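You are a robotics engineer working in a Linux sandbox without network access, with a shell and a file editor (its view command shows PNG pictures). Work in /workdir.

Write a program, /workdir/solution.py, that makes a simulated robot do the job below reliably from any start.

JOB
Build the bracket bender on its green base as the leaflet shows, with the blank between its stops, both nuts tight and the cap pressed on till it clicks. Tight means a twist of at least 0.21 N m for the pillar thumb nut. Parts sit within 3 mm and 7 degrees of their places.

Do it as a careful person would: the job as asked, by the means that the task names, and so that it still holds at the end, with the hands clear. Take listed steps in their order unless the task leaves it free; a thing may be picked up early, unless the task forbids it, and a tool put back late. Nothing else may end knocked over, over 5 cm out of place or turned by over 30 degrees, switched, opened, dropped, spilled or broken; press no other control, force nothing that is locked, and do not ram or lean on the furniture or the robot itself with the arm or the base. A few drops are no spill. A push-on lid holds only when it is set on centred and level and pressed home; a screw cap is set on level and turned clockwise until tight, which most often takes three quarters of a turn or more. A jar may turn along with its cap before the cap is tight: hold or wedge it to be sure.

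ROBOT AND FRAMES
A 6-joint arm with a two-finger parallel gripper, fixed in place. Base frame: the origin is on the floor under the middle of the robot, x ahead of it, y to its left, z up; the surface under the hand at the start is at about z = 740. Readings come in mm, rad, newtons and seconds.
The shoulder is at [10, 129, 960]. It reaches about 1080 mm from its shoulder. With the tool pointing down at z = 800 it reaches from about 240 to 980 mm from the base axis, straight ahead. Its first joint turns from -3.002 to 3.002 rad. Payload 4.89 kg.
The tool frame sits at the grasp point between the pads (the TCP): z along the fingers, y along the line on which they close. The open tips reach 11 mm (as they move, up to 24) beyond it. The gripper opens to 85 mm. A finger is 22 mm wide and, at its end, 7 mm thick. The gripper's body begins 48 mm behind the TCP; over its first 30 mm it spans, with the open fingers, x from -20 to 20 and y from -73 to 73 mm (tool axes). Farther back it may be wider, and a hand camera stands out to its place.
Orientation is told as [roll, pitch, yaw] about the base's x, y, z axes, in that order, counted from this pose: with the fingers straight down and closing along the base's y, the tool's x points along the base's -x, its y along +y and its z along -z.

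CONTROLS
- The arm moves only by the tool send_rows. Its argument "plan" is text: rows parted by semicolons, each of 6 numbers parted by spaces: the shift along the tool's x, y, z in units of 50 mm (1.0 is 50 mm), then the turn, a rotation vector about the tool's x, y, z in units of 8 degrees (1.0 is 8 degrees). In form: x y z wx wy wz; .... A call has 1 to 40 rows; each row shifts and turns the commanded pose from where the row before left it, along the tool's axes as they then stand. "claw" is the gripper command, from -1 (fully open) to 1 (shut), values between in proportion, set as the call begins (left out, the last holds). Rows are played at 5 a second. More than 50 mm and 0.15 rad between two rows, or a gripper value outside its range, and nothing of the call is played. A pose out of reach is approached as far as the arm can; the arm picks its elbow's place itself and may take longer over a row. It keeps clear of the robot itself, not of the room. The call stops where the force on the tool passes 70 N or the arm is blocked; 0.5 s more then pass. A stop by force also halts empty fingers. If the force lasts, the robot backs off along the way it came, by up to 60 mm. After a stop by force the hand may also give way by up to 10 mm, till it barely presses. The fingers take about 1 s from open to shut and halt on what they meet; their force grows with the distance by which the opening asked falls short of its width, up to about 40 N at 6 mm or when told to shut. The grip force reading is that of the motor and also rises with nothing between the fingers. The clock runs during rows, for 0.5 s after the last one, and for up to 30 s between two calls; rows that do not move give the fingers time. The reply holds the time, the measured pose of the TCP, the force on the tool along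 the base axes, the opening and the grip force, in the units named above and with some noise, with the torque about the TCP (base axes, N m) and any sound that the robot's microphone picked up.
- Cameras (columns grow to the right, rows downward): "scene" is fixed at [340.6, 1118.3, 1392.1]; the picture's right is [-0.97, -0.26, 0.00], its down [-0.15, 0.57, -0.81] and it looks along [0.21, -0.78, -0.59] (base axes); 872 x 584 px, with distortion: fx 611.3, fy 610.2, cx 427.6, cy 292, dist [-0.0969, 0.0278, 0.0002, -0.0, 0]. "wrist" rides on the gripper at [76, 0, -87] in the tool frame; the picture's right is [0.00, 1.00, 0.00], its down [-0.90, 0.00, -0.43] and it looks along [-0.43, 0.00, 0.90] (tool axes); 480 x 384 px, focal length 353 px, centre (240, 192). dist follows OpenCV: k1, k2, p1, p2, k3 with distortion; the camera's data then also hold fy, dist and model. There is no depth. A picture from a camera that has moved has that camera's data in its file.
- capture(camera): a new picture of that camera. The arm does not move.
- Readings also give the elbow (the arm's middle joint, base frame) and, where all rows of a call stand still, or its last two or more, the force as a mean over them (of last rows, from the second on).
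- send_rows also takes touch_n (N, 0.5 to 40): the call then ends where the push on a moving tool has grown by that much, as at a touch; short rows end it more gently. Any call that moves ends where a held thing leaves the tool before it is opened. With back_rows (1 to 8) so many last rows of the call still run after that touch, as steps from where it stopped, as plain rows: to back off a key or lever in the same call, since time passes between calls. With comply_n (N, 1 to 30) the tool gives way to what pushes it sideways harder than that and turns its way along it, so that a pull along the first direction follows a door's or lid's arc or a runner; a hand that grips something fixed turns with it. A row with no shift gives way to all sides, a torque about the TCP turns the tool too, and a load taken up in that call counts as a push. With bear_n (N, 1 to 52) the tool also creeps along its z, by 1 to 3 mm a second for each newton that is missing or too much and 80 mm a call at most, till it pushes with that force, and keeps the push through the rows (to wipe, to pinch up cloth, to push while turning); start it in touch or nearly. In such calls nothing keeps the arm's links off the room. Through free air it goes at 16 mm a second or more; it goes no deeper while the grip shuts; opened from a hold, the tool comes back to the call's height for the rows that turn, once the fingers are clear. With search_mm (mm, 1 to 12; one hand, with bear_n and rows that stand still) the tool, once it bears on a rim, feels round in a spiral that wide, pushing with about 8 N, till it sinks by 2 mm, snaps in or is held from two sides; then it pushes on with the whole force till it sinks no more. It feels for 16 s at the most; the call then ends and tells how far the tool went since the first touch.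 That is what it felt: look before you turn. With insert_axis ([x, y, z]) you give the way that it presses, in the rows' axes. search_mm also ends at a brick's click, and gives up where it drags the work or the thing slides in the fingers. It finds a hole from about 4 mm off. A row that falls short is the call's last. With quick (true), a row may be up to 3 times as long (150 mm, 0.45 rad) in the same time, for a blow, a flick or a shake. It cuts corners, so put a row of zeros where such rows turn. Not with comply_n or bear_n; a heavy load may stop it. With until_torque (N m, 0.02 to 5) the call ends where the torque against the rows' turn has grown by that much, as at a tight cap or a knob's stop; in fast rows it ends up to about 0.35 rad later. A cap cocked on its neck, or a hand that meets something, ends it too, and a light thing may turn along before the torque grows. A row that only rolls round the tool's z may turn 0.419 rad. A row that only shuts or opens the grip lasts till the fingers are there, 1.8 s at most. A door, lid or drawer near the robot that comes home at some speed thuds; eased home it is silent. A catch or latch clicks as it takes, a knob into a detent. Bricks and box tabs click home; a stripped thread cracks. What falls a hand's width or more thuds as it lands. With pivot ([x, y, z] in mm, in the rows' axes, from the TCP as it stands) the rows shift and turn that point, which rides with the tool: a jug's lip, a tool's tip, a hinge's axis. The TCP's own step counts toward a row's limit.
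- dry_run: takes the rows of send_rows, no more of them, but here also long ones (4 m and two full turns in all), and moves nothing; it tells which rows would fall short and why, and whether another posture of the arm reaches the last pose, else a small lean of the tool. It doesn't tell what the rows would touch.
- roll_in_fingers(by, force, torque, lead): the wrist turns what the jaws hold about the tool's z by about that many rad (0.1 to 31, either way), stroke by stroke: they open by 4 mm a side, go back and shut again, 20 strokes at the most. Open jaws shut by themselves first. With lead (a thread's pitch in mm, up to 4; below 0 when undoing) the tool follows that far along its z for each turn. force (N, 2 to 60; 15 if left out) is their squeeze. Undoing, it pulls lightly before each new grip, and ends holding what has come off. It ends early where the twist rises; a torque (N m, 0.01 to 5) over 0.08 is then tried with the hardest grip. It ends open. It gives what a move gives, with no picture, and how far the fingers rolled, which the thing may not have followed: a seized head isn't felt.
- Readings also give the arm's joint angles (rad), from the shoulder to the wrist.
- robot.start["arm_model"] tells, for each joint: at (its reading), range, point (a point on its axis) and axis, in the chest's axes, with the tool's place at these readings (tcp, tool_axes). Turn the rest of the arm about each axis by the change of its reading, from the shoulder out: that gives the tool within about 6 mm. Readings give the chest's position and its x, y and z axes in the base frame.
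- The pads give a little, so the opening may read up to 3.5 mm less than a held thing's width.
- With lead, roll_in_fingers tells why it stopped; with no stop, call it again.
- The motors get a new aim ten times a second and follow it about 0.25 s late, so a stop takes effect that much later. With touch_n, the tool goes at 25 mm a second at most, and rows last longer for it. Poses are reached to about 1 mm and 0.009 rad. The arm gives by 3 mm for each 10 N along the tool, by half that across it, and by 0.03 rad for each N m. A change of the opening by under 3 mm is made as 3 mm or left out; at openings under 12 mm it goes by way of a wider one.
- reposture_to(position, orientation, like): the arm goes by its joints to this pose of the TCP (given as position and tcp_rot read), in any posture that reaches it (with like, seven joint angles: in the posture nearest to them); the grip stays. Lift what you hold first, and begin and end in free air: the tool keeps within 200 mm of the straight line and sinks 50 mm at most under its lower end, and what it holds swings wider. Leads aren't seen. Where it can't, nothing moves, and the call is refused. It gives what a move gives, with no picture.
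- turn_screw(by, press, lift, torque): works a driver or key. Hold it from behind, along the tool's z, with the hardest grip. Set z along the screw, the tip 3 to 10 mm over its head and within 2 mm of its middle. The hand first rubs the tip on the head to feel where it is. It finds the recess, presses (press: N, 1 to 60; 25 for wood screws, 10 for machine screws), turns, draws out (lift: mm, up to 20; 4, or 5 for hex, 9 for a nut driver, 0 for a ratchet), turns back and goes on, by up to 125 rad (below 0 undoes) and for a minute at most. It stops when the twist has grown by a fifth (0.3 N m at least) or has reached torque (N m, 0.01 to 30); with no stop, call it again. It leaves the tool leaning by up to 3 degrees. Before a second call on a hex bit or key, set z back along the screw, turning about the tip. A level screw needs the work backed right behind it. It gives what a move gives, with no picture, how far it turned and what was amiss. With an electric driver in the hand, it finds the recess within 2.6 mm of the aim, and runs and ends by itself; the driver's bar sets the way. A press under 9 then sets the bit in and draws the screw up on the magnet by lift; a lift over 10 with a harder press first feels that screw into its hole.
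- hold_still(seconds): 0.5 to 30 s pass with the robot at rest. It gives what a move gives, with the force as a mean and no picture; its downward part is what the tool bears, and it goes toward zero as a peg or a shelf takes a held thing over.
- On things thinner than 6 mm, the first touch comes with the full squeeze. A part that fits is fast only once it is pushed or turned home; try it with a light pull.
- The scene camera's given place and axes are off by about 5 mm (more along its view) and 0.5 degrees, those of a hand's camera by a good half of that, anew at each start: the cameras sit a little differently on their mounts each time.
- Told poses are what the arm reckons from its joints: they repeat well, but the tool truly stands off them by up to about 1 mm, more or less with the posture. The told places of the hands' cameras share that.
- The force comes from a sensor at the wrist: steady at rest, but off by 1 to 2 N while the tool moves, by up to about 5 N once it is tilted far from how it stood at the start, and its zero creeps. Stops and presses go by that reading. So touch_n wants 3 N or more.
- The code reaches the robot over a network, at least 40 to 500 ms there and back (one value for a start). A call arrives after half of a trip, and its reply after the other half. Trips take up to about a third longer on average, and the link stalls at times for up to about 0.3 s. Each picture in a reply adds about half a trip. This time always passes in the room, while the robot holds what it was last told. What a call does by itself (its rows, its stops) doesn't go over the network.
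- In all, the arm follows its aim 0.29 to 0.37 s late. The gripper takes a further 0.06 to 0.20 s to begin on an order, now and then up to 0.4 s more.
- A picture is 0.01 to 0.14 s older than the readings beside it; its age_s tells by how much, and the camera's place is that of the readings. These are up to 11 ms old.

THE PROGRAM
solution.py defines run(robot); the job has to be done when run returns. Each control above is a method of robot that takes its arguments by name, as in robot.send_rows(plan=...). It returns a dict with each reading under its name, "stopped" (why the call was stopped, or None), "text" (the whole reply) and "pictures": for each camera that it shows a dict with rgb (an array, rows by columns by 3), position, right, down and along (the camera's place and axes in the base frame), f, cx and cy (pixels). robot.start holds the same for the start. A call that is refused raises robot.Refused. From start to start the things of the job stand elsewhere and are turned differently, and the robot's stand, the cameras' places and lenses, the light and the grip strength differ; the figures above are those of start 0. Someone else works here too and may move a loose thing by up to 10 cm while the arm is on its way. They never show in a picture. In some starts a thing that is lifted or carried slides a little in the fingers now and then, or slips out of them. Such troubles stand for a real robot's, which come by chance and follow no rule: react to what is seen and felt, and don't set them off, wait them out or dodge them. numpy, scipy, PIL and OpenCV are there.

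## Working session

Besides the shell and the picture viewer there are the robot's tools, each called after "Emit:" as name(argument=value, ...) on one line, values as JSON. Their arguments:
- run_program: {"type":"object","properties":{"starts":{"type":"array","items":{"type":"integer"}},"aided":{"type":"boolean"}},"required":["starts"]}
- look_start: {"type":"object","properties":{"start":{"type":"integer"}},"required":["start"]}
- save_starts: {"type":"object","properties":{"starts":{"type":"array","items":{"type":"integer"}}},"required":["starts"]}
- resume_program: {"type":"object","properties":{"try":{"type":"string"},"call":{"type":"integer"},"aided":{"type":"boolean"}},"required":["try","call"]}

Start 0 reads:
time_s: 0.0
position: [497.6, 312.1, 1054.3]
tcp_rot: [0.0, 0.0, 0.0]
ft_force: [0.0, 0.0, 0.0]
ft_torque: [0.0, 0.0, 0.0]
width: 85.3
grip_force: 0.3
joint angles: [0.367, 0.089, 0.0, 1.705, 1.796, 1.571, 0.367]
elbow: [93.1, 20.1, 1383.1]
chest position: [0.1, -0.1, 960.1]
chest axes: [[1.0, 0.0004, 0.0], [-0.0004, 1.0, 0.0], [0.0, 0.0, 1.0]]
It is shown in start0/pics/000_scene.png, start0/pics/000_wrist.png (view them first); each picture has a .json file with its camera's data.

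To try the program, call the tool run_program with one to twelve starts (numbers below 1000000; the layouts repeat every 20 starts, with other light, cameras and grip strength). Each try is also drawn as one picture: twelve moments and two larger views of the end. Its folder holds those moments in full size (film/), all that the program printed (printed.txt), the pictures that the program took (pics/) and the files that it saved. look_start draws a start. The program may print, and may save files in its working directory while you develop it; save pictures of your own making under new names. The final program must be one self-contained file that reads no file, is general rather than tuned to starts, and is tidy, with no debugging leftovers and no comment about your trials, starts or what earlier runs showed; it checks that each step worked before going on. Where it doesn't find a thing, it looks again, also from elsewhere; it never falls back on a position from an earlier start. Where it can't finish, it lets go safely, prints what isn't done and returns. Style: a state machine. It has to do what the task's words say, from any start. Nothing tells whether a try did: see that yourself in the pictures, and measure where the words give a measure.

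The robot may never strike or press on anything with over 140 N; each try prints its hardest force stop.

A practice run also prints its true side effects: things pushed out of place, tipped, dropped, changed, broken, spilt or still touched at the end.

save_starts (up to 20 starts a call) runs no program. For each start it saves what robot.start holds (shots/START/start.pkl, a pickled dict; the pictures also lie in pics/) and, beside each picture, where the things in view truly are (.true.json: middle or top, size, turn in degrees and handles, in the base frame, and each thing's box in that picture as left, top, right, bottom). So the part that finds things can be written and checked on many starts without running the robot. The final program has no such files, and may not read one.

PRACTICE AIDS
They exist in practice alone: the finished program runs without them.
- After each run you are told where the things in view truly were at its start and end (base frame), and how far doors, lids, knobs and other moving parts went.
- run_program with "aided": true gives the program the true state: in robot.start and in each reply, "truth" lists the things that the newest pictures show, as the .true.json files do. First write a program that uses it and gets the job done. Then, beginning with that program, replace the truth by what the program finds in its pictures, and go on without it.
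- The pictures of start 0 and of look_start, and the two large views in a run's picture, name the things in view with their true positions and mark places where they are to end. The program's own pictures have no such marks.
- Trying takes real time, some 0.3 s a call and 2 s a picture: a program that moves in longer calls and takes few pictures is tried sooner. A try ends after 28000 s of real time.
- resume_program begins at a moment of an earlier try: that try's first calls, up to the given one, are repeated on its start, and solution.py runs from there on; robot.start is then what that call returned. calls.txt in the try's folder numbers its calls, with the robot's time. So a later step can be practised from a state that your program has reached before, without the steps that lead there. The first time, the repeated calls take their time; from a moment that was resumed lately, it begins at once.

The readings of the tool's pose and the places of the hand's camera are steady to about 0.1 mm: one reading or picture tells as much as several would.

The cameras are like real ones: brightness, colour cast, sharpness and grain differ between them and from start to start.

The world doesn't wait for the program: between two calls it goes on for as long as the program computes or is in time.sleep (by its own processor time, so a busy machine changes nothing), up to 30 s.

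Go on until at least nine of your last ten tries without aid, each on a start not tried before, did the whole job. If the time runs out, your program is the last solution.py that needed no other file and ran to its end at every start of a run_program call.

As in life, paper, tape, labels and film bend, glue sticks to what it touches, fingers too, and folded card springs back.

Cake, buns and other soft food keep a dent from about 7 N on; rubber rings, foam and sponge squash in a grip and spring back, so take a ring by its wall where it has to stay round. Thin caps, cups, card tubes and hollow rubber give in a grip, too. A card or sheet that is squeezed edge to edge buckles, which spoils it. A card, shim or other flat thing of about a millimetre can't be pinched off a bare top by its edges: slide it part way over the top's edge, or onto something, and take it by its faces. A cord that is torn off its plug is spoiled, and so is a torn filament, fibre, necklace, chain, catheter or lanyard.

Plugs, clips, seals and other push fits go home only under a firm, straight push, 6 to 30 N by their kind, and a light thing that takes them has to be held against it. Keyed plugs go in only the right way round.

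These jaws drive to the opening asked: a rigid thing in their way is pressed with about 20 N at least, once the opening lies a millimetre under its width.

```bash
cd /workdir; ls -laR . | head -50; cat start0/pics/*.json; nproc; free -g; python3 -V
```

```text
.:
total 16
drwxr-xr-x  4 agent agent 4096 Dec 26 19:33 .
drwxr-xr-x 22 root  root  4096 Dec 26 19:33 ..
drwxr-xr-x  2 agent agent 4096 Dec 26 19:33 pics
drwxr-xr-x  3 agent agent 4096 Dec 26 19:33 start0

./pics:
total 8
drwxr-xr-x 2 agent agent 4096 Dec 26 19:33 .
drwxr-xr-x 4 agent agent 4096 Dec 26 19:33 ..

./start0:
total 12
drwxr-xr-x 3 agent agent 4096 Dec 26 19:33 .
drwxr-xr-x 4 agent agent 4096 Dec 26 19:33 ..
drwxr-xr-x 2 agent agent 4096 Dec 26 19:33 pics

./start0/pics:
total 984
drwxr-xr-x 2 agent agent   4096 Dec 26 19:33 .
drwxr-xr-x 3 agent agent   4096 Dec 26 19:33 ..
-rw-r--r-- 1 agent agent    273 Jan  1  1970 000_scene.json
-rw-r--r-- 1 agent agent 726481 Jan  1  1970 000_scene.png
-rw-r--r-- 1 agent agent    193 Jan  1  1970 000_wrist.json
-rw-r--r-- 1 agent agent 261619 Jan  1  1970 000_wrist.png
{"position": [340.6, 1118.3, 1392.1], "right": [-0.966, -0.2586, 0.0], "down": [-0.1515, 0.5658, -0.8105], "along": [0.2096, -0.7829, -0.5857], "f": 611.3, "cx": 427.6, "cy": 292.0, "fy": 610.2, "dist": [-0.0969, 0.0278, 0.0002, -0.0, 0], "model": "radial", "age_s": 0.095}{"position": [421.8, 312.5, 1141.1], "right": [0.0002, 1.0, -0.0002], "down": [0.902, -0.0001, 0.4319], "along": [0.4319, -0.0003, -0.902], "f": 352.6, "cx": 240.0, "cy": 192.0, "age_s": 0.031}2
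               total        used        free      shared  buff/cache   available
Mem:               3           0           3           0           0           3
Swap:              0           0           0
Python 3.13.15
```

View /workdir/start0/pics/000_scene.png

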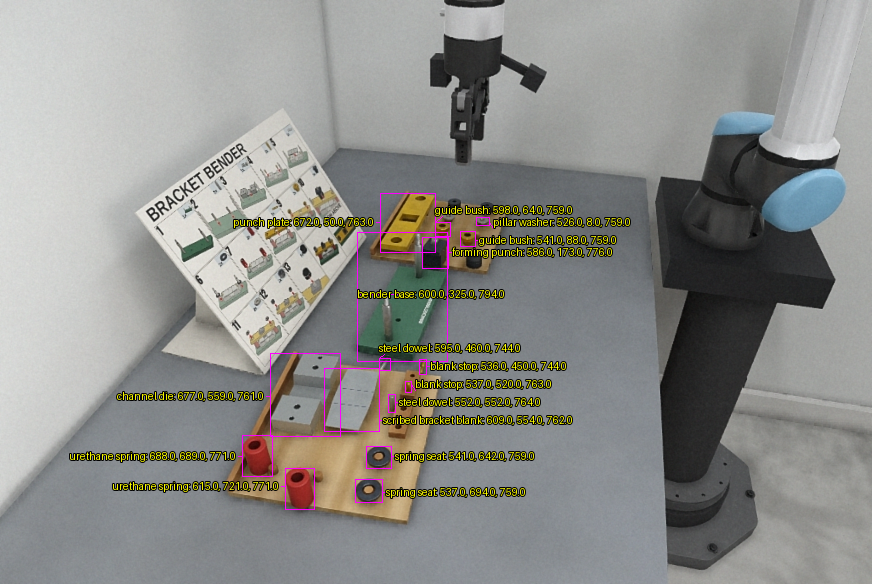

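View /workdir/start0/pics/000_wrist.png

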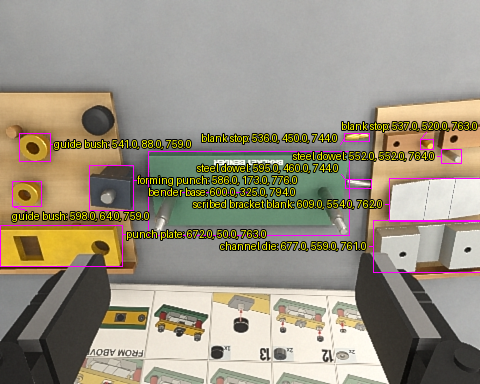

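Emit:
save_starts(starts=[0,1,2,3,4,5,6,7,8,9,10,11,12,13,14,15,16,17,18,19])

```text
shots/0: start.pkl, pics/000_scene.true.json, pics/000_wrist.true.json
shots/1: start.pkl, pics/000_scene.true.json, pics/000_wrist.true.json
shots/2: start.pkl, pics/000_scene.true.json, pics/000_wrist.true.json
shots/3: start.pkl, pics/000_scene.true.json, pics/000_wrist.true.json
shots/4: start.pkl, pics/000_scene.true.json, pics/000_wrist.true.json
shots/5: start.pkl, pics/000_scene.true.json, pics/000_wrist.true.json
shots/6: start.pkl, pics/000_scene.true.json, pics/000_wrist.true.json
shots/7: start.pkl, pics/000_scene.true.json, pics/000_wrist.true.json
shots/8: start.pkl, pics/000_scene.true.json, pics/000_wrist.true.json
shots/9: start.pkl, pics/000_scene.true.json, pics/000_wrist.true.json
shots/10: start.pkl, pics/000_scene.true.json, pics/000_wrist.true.json
shots/11: start.pkl, pics/000_scene.true.json, pics/000_wrist.true.json
shots/12: start.pkl, pics/000_scene.true.json, pics/000_wrist.true.json
shots/13: start.pkl, pics/000_scene.true.json, pics/000_wrist.true.json
shots/14: start.pkl, pics/000_scene.true.json, pics/000_wrist.true.json
shots/15: start.pkl, pics/000_scene.true.json, pics/000_wrist.true.json
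shots/16: start.pkl, pics/000_scene.true.json, pics/000_wrist.true.json
shots/17: start.pkl, pics/000_scene.true.json, pics/000_wrist.true.json
shots/18: start.pkl, pics/000_scene.true.json, pics/000_wrist.true.json
shots/19: start.pkl, pics/000_scene.true.json, pics/000_wrist.true.json
```

Emit:
look_start(start=1)

```text
time_s: 0.0
position: [437.4, -238.3, 1078.4]
tcp_rot: [0.0, 0.0, 0.002]
ft_force: [0.0, 0.0, 0.0]
ft_torque: [0.0, 0.0, 0.0]
width: 85.2
grip_force: 0.0
joint angles: [-0.869, -0.145, 0.0, 1.869, 1.724, 1.571, -0.869]
elbow: [26.2, 51.0, 1380.9]
chest position: [-0.1, -0.1, 959.9]
chest axes: [[1.0, 0.0004, 0.0], [-0.0004, 1.0, 0.0], [0.0, 0.0, 1.0]]
pictures: runs/002_start1/pics/000_scene.png, runs/002_start1/pics/000_wrist.png
```

```bash
cd /workdir; ls -R shots/0; cat shots/0/pics/000_scene.true.json; echo; cat shots/0/pics/000_wrist.true.json; echo; python3 -c "
import pickle
d=pickle.load(open('shots/0/start.pkl','rb'))
for k,v in d.items():
    if k=='pictures':
        for c,p in v.items():
            print(c,{a:(b if a!='rgb' else b.shape) for a,b in p.items()})
    else: print(k,v)
"; pip list 2>/dev/null
```

```text
shots/0:
pics
start.pkl

shots/0/pics:
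000_scene.json
000_scene.png
000_scene.true.json
000_wrist.json
000_wrist.png
000_wrist.true.json
{"time_s": 0.0, "things": [{"name": "bender base", "centre": [600.0, 325.0, 794.0], "size": [230.0, 92.0, 108.0], "yaw": -90.0, "tilt": 0, "foot_top_z": [740.0, 848.0], "box": [357, 232, 447, 361]}, {"name": "channel die", "centre": [677.0, 559.0, 761.0], "size": [136.0, 56.0, 24.0], "yaw": -85.0, "tilt": 0, "foot_top_z": [749.0, 773.0], "box": [270, 353, 340, 436]}, {"name": "scribed bracket blank", "centre": [609.0, 554.0, 762.0], "size": [114.0, 54.0, 2.0], "yaw": -85.0, "tilt": 0, "foot_top_z": [761.0, 762.0], "box": [324, 368, 379, 431]}, {"name": "punch plate", "centre": [672.0, 50.0, 763.0], "size": [220.0, 54.0, 12.0], "yaw": -90.0, "tilt": 0, "foot_top_z": [757.0, 769.0], "box": [380, 193, 435, 252]}, {"name": "forming punch", "centre": [586.0, 173.0, 776.0], "size": [44.0, 36.0, 54.0], "yaw": 83.0, "tilt": 0, "foot_top_z": [749.0, 803.0], "box": [422, 237, 448, 268]}, {"name": "steel dowel", "centre": [552.0, 552.0, 764.0], "size": [8.0, 8.0, 30.0], "yaw": -123.0, "tilt": 0, "foot_top_z": [749.0, 779.0], "box": [388, 394, 395, 412]}, {"name": "blank stop", "centre": [537.0, 520.0, 763.0], "size": [8.0, 8.0, 27.0], "yaw": -85.0, "tilt": 0, "foot_top_z": [750.0, 777.0], "box": [405, 381, 411, 392]}, {"name": "spring seat", "centre": [537.0, 694.0, 759.0], "size": [32.0, 32.0, 5.0], "yaw": -85.0, "tilt": 0, "foot_top_z": [757.0, 762.0], "box": [355, 479, 382, 502]}, {"name": "urethane spring", "centre": [615.0, 721.0, 771.0], "size": [29.0, 29.0, 45.0], "yaw": 69.0, "tilt": 0, "foot_top_z": [749.0, 794.0], "box": [285, 468, 314, 509]}, {"name": "guide bush", "centre": [541.0, 88.0, 759.0], "size": [30.0, 30.0, 20.0], "yaw": -72.0, "tilt": 0, "foot_top_z": [749.0, 768.0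], "box": [460, 231, 475, 246]}, {"name": "pillar washer", "centre": [526.0, 8.0, 759.0], "size": [28.0, 28.0, 4.0], "yaw": -90.0, "tilt": 0, "foot_top_z": [757.0, 761.0], "box": [476, 217, 489, 225]}, {"name": "steel dowel", "centre": [595.0, 460.0, 744.0], "size": [8.0, 8.0, 30.0], "yaw": 173.0, "tilt": 90, "foot_top_z": [739.0, 749.0], "box": [379, 358, 390, 370]}, {"name": "blank stop", "centre": [536.0, 450.0, 744.0], "size": [8.0, 8.0, 27.0], "yaw": 93.0, "tilt": 90, "foot_top_z": [740.0, 748.0], "box": [419, 359, 426, 374]}, {"name": "spring seat", "centre": [541.0, 642.0, 759.0], "size": [32.0, 32.0, 5.0], "yaw": -85.0, "tilt": 0, "foot_top_z": [757.0, 762.0], "box": [366, 446, 391, 468]}, {"name": "urethane spring", "centre": [688.0, 689.0, 771.0], "size": [29.0, 29.0, 45.0], "yaw": 42.0, "tilt": 0, "foot_top_z": [749.0, 794.0], "box": [242, 435, 272, 476]}, {"name": "guide bush", "centre": [598.0, 64.0, 759.0], "size": [30.0, 30.0, 20.0], "yaw": -90.0, "tilt": 0, "foot_top_z": [749.0, 768.0], "box": [435, 222, 450, 236]}]}
{"time_s": 0.0, "things": [{"name": "bender base", "centre": [600.0, 325.0, 794.0], "size": [230.0, 92.0, 108.0], "yaw": -90.0, "tilt": 0, "foot_top_z": [740.0, 848.0], "box": [148, 151, 349, 235]}, {"name": "channel die", "centre": [677.0, 559.0, 761.0], "size": [136.0, 56.0, 24.0], "yaw": -85.0, "tilt": 0, "foot_top_z": [749.0, 773.0], "box": [373, 220, 480, 272]}, {"name": "scribed bracket blank", "centre": [609.0, 554.0, 762.0], "size": [114.0, 54.0, 2.0], "yaw": -85.0, "tilt": 0, "foot_top_z": [761.0, 762.0], "box": [389, 178, 480, 221]}, {"name": "punch plate", "centre": [672.0, 50.0, 763.0], "size": [220.0, 54.0, 12.0], "yaw": -90.0, "tilt": 0, "foot_top_z": [757.0, 769.0], "box": [0, 225, 122, 266]}, {"name": "forming punch", "centre":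 [586.0, 173.0, 776.0], "size": [44.0, 36.0, 54.0], "yaw": 83.0, "tilt": 0, "foot_top_z": [749.0, 803.0], "box": [89, 165, 133, 210]}, {"name": "steel dowel", "centre": [552.0, 552.0, 764.0], "size": [8.0, 8.0, 30.0], "yaw": -123.0, "tilt": 0, "foot_top_z": [749.0, 779.0], "box": [441, 149, 461, 163]}, {"name": "blank stop", "centre": [537.0, 520.0, 763.0], "size": [8.0, 8.0, 27.0], "yaw": -85.0, "tilt": 0, "foot_top_z": [750.0, 777.0], "box": [420, 139, 433, 149]}, {"name": "spring seat", "centre": [537.0, 694.0, 759.0], "size": [32.0, 32.0, 5.0], "yaw": -85.0, "tilt": 0, "foot_top_z": [757.0, 762.0]}, {"name": "urethane spring", "centre": [615.0, 721.0, 771.0], "size": [29.0, 29.0, 45.0], "yaw": 69.0, "tilt": 0, "foot_top_z": [749.0, 794.0]}, {"name": "guide bush", "centre": [541.0, 88.0, 759.0], "size": [30.0, 30.0, 20.0], "yaw": -72.0, "tilt": 0, "foot_top_z": [749.0, 768.0], "box": [19, 133, 50, 161]}, {"name": "pillar washer", "centre": [526.0, 8.0, 759.0], "size": [28.0, 28.0, 4.0], "yaw": -90.0, "tilt": 0, "foot_top_z": [757.0, 761.0]}, {"name": "steel dowel", "centre": [595.0, 460.0, 744.0], "size": [8.0, 8.0, 30.0], "yaw": 173.0, "tilt": 90, "foot_top_z": [739.0, 749.0], "box": [345, 179, 371, 188]}, {"name": "blank stop", "centre": [536.0, 450.0, 744.0], "size": [8.0, 8.0, 27.0], "yaw": 93.0, "tilt": 90, "foot_top_z": [740.0, 748.0], "box": [344, 133, 369, 141]}, {"name": "spring seat", "centre": [541.0, 642.0, 759.0], "size": [32.0, 32.0, 5.0], "yaw": -85.0, "tilt": 0, "foot_top_z": [757.0, 762.0]}, {"name": "urethane spring", "centre": [688.0, 689.0, 771.0], "size": [29.0, 29.0, 45.0], "yaw": 42.0, "tilt": 0, "foot_top_z": [749.0, 794.0]}, {"name": "guide bush", "centre": [598.0, 64.0, 759.0], "size": [30.0, 30.0, 20.0], "yaw": -90.0, "tilt": 0, "foot_top_z":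 [749.0, 768.0], "box": [12, 181, 41, 206]}]}
stopped None
text time_s: 0.0
position: [497.6, 312.1, 1054.3]
tcp_rot: [0.0, 0.0, 0.0]
ft_force: [0.0, 0.0, 0.0]
ft_torque: [0.0, 0.0, 0.0]
width: 85.3
grip_force: 0.3
joint angles: [0.367, 0.089, 0.0, 1.705, 1.796, 1.571, 0.367]
elbow: [93.1, 20.1, 1383.1]
chest position: [0.1, -0.1, 960.1]
chest axes: [[1.0, 0.0004, 0.0], [-0.0004, 1.0, 0.0], [0.0, 0.0, 1.0]]
time_s 0.0
position [497.6, 312.1, 1054.3]
tcp_rot [0.0, 0.0, 0.0]
ft_force [0.0, 0.0, 0.0]
ft_torque [0.0, 0.0, 0.0]
width 85.3
grip_force 0.3
joint angles [0.367, 0.089, 0.0, 1.705, 1.796, 1.571, 0.367]
elbow [93.1, 20.1, 1383.1]
chest position [0.1, -0.1, 960.1]
chest axes [[1.0, 0.0004, 0.0], [-0.0004, 1.0, 0.0], [0.0, 0.0, 1.0]]
scene {'position': array([ 340.6, 1118.3, 1392.1]), 'right': array([-0.966 , -0.2586,  0.    ]), 'down': array([-0.1515,  0.5658, -0.8105]), 'along': array([ 0.2096, -0.7829, -0.5857]), 'f': 611.3, 'cx': 427.6, 'cy': 292.0, 'fy': 610.2, 'dist': array([-0.0969,  0.0278,  0.0002, -0.    ,  0.    ]), 'model': 'radial', 'age_s': 0.095, 'rgb': (584, 872, 3)}
wrist {'position': array([ 421.8,  312.5, 1141.1]), 'right': array([ 2.e-04,  1.e+00, -2.e-04]), 'down': array([ 9.020e-01, -1.000e-04,  4.319e-01]), 'along': array([ 4.319e-01, -3.000e-04, -9.020e-01]), 'f': 352.6, 'cx': 240.0, 'cy': 192.0, 'age_s': 0.031, 'rgb': (384, 480, 3)}
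arm_model {'at': [0.36687, 0.08988, 0.0, 1.70466, 1.79525, 1.57027, 0.36722], 'range': [[-2.96706, 2.96706], [-1.65806, 1.95477], [0.0, 0.0], [0.03491, 2.86234], [-1.15192, 4.76475], [-2.96706, 2.96706], [-3.05433, 3.05433]], 'point': [[60.0, 0.0, 0.0], [10.5, 128.8, 0.0], [10.5, 128.8, 0.0], [93.1, 20.2, 423.3], [449.9, 157.3, 336.3], [404.3, 275.9, 336.3], [497.7, 311.8, 236.4]], 'axis': [[0.0, 0.0, 1.0], [-0.3587, 0.9334, 0.0], [0.0, 0.0, 0.0], [-0.3587, 0.9334, 0.0], [0.3587, -0.9334, 0.0], [-0.9334, -0.3587, -0.0007], [0.0005, 0.0007, -1.0]], 'slides': [False, False, False, False, False, False, False], 'tcp': [497.8, 311.9, 94.3], 'tool_axes': [[-1.0, 0.0003, -0.0005], [0.0003, 1.0, 0.0007], [0.0005, 0.0007, -1.0]]}
```

View /workdir/runs/002_start1/pics/000_scene.png

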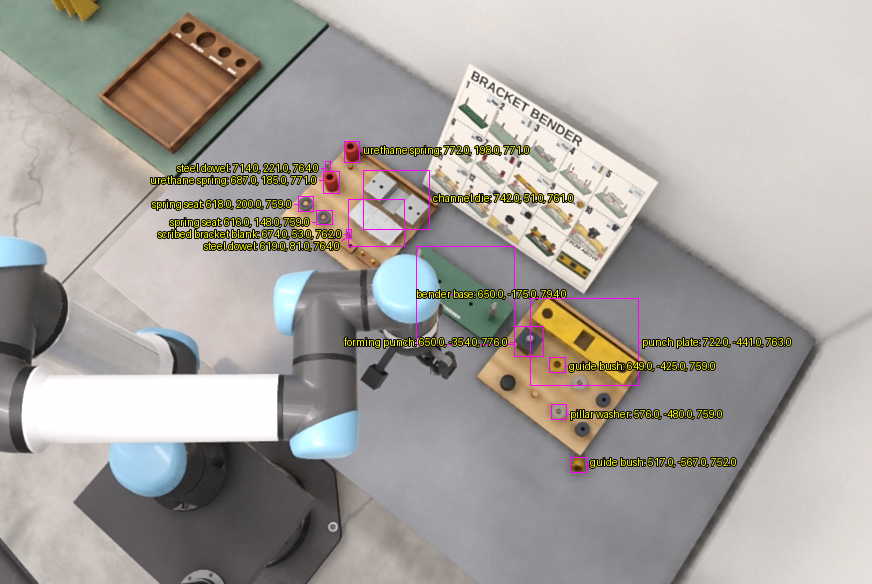

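```bash
cd /workdir; mkdir -p tmp; cat > tmp/survey.py <<'E'
import json,pickle,numpy as np,cv2
for s in range(20):
    d=pickle.load(open(f'shots/{s}/start.pkl','rb'))
    t=json.load(open(f'shots/{s}/pics/000_scene.true.json'))['things']
    p=d['pictures']['scene']; w=d['pictures']['wrist']
    print('==',s,d['position'],d['tcp_rot'],'chest',d['chest position'],'scene',p['position'],p['rgb'].shape,p['f'],'wrist',w['rgb'].shape,w['f'],w.get('dist'),np.round(w['position']-d['position'],1),w['along'])
    for x in t: print('   ',x['name'],x['centre'],x['size'],x['yaw'],x['tilt'],x['foot_top_z'])
for g in range(5):
    ims=[cv2.resize(cv2.imread(f'shots/{s}/pics/000_scene.png'),(872,584)) for s in range(4*g,4*g+4)]
    cv2.imwrite(f'tmp/m{g}.jpg',np.vstack([np.hstack(ims[:2]),np.hstack(ims[2:])]))
ims=[cv2.resize(cv2.imread(f'shots/{s}/pics/000_wrist.png'),(400,320)) for s in range(20)]
cv2.imwrite('tmp/mw.jpg',np.vstack([np.hstack(ims[i*5:i*5+5]) for i in range(4)]))
E
python3 tmp/survey.py > tmp/survey.txt; grep == tmp/survey.txt; grep "bender base" tmp/survey.txt; grep -v "==" tmp/survey.txt | awk '$(NF-2)!=0'; grep -v == tmp/survey.txt | cut -d[ -f1 | sort | uniq -c
```

```text
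== 0 [497.6, 312.1, 1054.3] [0.0, 0.0, 0.0] chest [0.1, -0.1, 960.1] scene [ 340.6 1118.3 1392.1] (584, 872, 3) 611.3 wrist (384, 480, 3) 352.6 None [-75.8   0.4  86.8] [ 4.319e-01 -3.000e-04 -9.020e-01]
== 1 [437.4, -238.3, 1078.4] [0.0, 0.0, 0.002] chest [-0.1, -0.1, 959.9] scene [ 228.7 -435.4 2130.7] (584, 872, 3) 717.2 wrist (384, 480, 3) 352.6 None [-75.7   0.8  86.7] [ 0.4314  0.0021 -0.9022]
== 2 [454.0, 413.5, 1125.4] [0.003, 0.003, -0.003] chest [-0.0, 0.1, 960.0] scene [ 151.2  904.9 1567.1] (584, 872, 3) 689.1 wrist (384, 480, 3) 352.6 None [-76.3  -1.1  87.3] [ 0.428   0.0021 -0.9038]
== 3 [411.3, 371.7, 1042.9] [0.0, 0.0, 0.0] chest [0.0, 0.0, 959.9] scene [ 351.7 -151.5 1826.8] (584, 872, 3) 676.9 wrist (384, 480, 3) 352.6 None [-76.6  -0.8  86.6] [ 4.299e-01  2.000e-04 -9.029e-01]
== 4 [560.0, 25.7, 1043.7] [0.0, 0.0, -0.002] chest [-0.0, 0.1, 960.0] scene [ 333.1   88.5 1819.3] (584, 872, 3) 717.2 wrist (384, 480, 3) 352.6 None [-76.2  -0.8  86.9] [ 4.313e-01 -2.000e-04 -9.022e-01]
== 5 [560.5, -4.0, 1064.6] [-0.002, 0.0, 0.0] chest [-0.0, 0.2, 959.9] scene [ 397.   -49.3 1842.4] (584, 872, 3) 717.2 wrist (384, 480, 3) 352.6 None [-77.5  -0.2  86.9] [ 4.307e-01 -2.000e-04 -9.025e-01]
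== 6 [536.8, 232.1, 1045.1] [0.001, 0.0, 0.002] chest [-0.1, -0.1, 960.0] scene [  58.2 -282.1 1564.7] (584, 872, 3) 717.2 wrist (384, 480, 3) 352.6 None [-77.2  -1.   86.7] [ 0.4314  0.001  -0.9021]
== 7 [358.0, 478.9, 1109.8] [0.0, 0.002, 0.0] chest [-0.0, -0.1, 959.9] scene [2.912e+02 1.600e+00 1.831e+03] (584, 872, 3) 717.2 wrist (384, 480, 3) 352.6 None [-76.3   0.9  87.1] [ 4.298e-01 -3.000e-04 -9.029e-01]
== 8 [243.5, 499.5, 1048.1] [0.0, 0.0, 0.003] chest [0.0, 0.0, 959.8] scene [ 289.   543.7 1830.7] (584, 872, 3) 666.3 wrist (384, 480, 3) 352.6 None [-77.1  -1.   86.9] [ 0.4298  0.0015 -0.903 ]
== 9 [121.3, 547.3, 1115.5] [0.0, 0.0, 0.0] chest [0.1, -0.1, 959.9] scene [ 207.8  597.6 1885.3] (584, 872, 3) 717.2 wrist (384, 480, 3) 352.6 None [-76.6  -1.1  86.9] [ 0.431   0.0011 -0.9023]
== 10 [519.6, 162.2, 1068.2] [0.0, 0.0, -0.002] chest [0.0, 0.1, 959.9] scene [ 413.2  193.6 1848.7] (584, 872, 3) 717.2 wrist (384, 480, 3) 352.6 None [-75.8   1.1  86.7] [ 0.4304 -0.0021 -0.9026]
== 11 [466.0, 202.8, 1121.8] [0.0, 0.0, 0.0] chest [-0.1, 0.1, 959.9] scene [ 188.9  468.5 1799.4] (584, 872, 3) 653.3 wrist (384, 480, 3) 352.6 None [-76.7   0.6  86.8] [ 4.308e-01 -1.000e-04 -9.024e-01]
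== 12 [282.0, 441.8, 1071.4] [0.0, 0.0, 0.0] chest [0.0, -0.0, 960.2] scene [  75.5  363.9 2159.1] (584, 872, 3) 717.2 wrist (384, 480, 3) 352.6 None [-76.6  -0.7  87.2] [ 4.312e-01 -2.000e-04 -9.023e-01]
== 13 [306.1, 389.2, 1059.8] [0.002, 0.0, 0.0] chest [-0.2, 0.1, 959.9] scene [ 283.2  -35.8 1796.6] (584, 872, 3) 582.3 wrist (384, 480, 3) 352.6 None [-77.4  -0.4  87. ] [ 4.314e-01  9.000e-04 -9.022e-01]
== 14 [549.3, -111.5, 1100.8] [0.0, 0.0, 0.002] chest [-0.1, -0.2, 959.7] scene [ 352.8  602.  1820.5] (584, 872, 3) 641.5 wrist (384, 480, 3) 352.6 None [-75.5  -0.6  86.7] [ 4.283e-01  2.000e-04 -9.037e-01]
== 15 [554.6, 5.4, 1102.5] [0.0, -0.002, -0.002] chest [0.1, 0.1, 960.0] scene [  33.3  911.3 2011. ] (584, 872, 3) 717.2 wrist (384, 480, 3) 352.6 None [-76.8  -1.1  86.9] [ 4.313e-01  1.000e-04 -9.022e-01]
== 16 [391.5, 221.3, 1102.4] [0.0, -0.002, 0.0] chest [0.2, -0.0, 960.0] scene [ 316.6  480.3 1861.1] (584, 872, 3) 717.2 wrist (384, 480, 3) 352.6 None [-75.8   0.9  86.8] [ 0.4321  0.0012 -0.9018]
== 17 [448.7, 364.7, 1063.1] [0.0, 0.0, 0.0] chest [-0.0, -0.1, 960.2] scene [ 113.2  948.5 1564.9] (584, 872, 3) 669.1 wrist (384, 480, 3) 352.6 None [-77.3  -0.4  86.6] [ 4.300e-01  5.000e-04 -9.028e-01]
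== 18 [482.5, -188.6, 1127.7] [0.0, 0.0, 0.002] chest [0.2, 0.2, 960.0] scene [ 387.1  134.8 1810.1] (584, 872, 3) 670.0 wrist (384, 480, 3) 352.6 None [-77.   -1.2  86.9] [ 0.4316  0.0017 -0.9021]
== 19 [437.8, 377.7, 1121.6] [0.0, -0.002, -0.004] chest [0.1, -0.2, 960.0] scene [ 115.9  980.7 1500.2] (584, 872, 3) 626.6 wrist (384, 480, 3) 352.6 None [-75.7   0.4  86.8] [ 0.433  -0.0011 -0.9014]
    bender base [600.0, 325.0, 794.0] [230.0, 92.0, 108.0] -90.0 0 [740.0, 848.0]
    bender base [650.0, -175.0, 794.0] [230.0, 92.0, 108.0] -90.0 0 [740.0, 848.0]
    bender base [609.0, 368.0, 794.0] [230.0, 92.0, 108.0] -175.0 0 [740.0, 848.0]
    bender base [646.0, 38.0, 794.0] [230.0, 92.0, 108.0] 6.0 0 [740.0, 848.0]
    bender base [525.0, 453.0, 794.0] [230.0, 92.0, 108.0] 40.0 0 [740.0, 848.0]
    bender base [708.0, 99.0, 794.0] [230.0, 92.0, 108.0] 13.0 0 [740.0, 848.0]
    bender base [595.0, 241.0, 794.0] [230.0, 92.0, 108.0] 48.0 0 [740.0, 848.0]
    bender base [600.0, 75.0, 794.0] [230.0, 92.0, 108.0] -90.0 0 [740.0, 848.0]
    bender base [585.0, 294.0, 794.0] [230.0, 92.0, 108.0] -173.0 0 [740.0, 848.0]
    bender base [592.0, 356.0, 794.0] [230.0, 92.0, 108.0] -139.0 0 [740.0, 848.0]
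    bender base [583.0, 407.0, 794.0] [230.0, 92.0, 108.0] -45.0 0 [740.0, 848.0]
    bender base [610.0, 357.0, 794.0] [230.0, 92.0, 108.0] -10.0 0 [740.0, 848.0]
    bender base [600.0, 175.0, 794.0] [230.0, 92.0, 108.0] -90.0 0 [740.0, 848.0]
    bender base [596.0, 215.0, 794.0] [230.0, 92.0, 108.0] -2.0 0 [740.0, 848.0]
    bender base [650.0, 325.0, 794.0] [230.0, 92.0, 108.0] -90.0 0 [740.0, 848.0]
    bender base [584.0, 257.0, 794.0] [230.0, 92.0, 108.0] -43.0 0 [740.0, 848.0]
    bender base [600.0, 375.0, 794.0] [230.0, 92.0, 108.0] -90.0 0 [740.0, 848.0]
    bender base [600.0, 349.0, 794.0] [230.0, 92.0, 108.0] 21.0 0 [740.0, 848.0]
    bender base [685.0, -195.0, 794.0] [230.0, 92.0, 108.0] -2.0 0 [740.0, 848.0]
    bender base [659.0, 254.0, 794.0] [230.0, 92.0, 108.0] 6.0 0 [740.0, 848.0]
    steel dowel [595.0, 460.0, 744.0] [8.0, 8.0, 30.0] 173.0 90 [739.0, 749.0]
    blank stop [536.0, 450.0, 744.0] [8.0, 8.0, 27.0] 93.0 90 [740.0, 748.0]
    guide bush [517.0, -567.0, 752.0] [30.0, 30.0, 20.0] -45.0 66 [729.0, 776.0]
    urethane spring [198.0, 780.0, 755.0] [29.0, 29.0, 45.0] 51.0 90 [738.0, 771.0]
    urethane spring [251.0, 830.0, 755.0] [29.0, 29.0, 45.0] -137.0 90 [735.0, 774.0]
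    guide bush [692.0, -173.0, 759.0] [30.0, 30.0, 20.0] 142.0 1 [749.0, 769.0]
    forming punch [585.0, 122.0, 765.0] [44.0, 36.0, 54.0] -179.0 83 [736.0, 795.0]
    urethane spring [686.0, 657.0, 755.0] [29.0, 29.0, 45.0] -8.0 90 [739.0, 770.0]
    urethane spring [466.0, 474.0, 754.0] [29.0, 29.0, 45.0] 71.0 90 [736.0, 772.0]
    urethane spring [665.0, 814.0, 754.0] [29.0, 29.0, 45.0] 2.0 90 [736.0, 772.0]
    blank stop [544.0, 473.0, 744.0] [8.0, 8.0, 27.0] 175.0 90 [739.0, 749.0]
    urethane spring [619.0, 615.0, 754.0] [29.0, 29.0, 45.0] 3.0 90 [733.0, 775.0]
    guide bush [603.0, -19.0, 759.0] [30.0, 30.0, 20.0] 6.0 1 [749.0, 769.0]
    steel dowel [562.0, 456.0, 744.0] [8.0, 8.0, 30.0] 173.0 90 [740.0, 748.0]
    urethane spring [685.0, 754.0, 755.0] [29.0, 29.0, 45.0] -171.0 90 [740.0, 769.0]
    urethane spring [469.0, 707.0, 754.0] [29.0, 29.0, 45.0] 28.0 90 [736.0, 772.0]
    urethane spring [689.0, 816.0, 754.0] [29.0, 29.0, 45.0] 179.0 90 [736.0, 772.0]
    guide bush [467.0, 4.0, 753.0] [30.0, 30.0, 20.0] -32.0 65 [731.0, 774.0]
    blank stop [553.0, 534.0, 753.0] [8.0, 8.0, 27.0] -170.0 90 [749.0, 757.0]
    urethane spring [706.0, 769.0, 755.0] [29.0, 29.0, 45.0] 3.0 90 [734.0, 775.0]
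     20     bender base 
     40     blank stop 
     20     channel die 
     20     forming punch 
     40     guide bush 
     20     pillar washer 
     20     punch plate 
     20     scribed bracket blank 
     40     spring seat 
     40     steel dowel 
     40     urethane spring 
```

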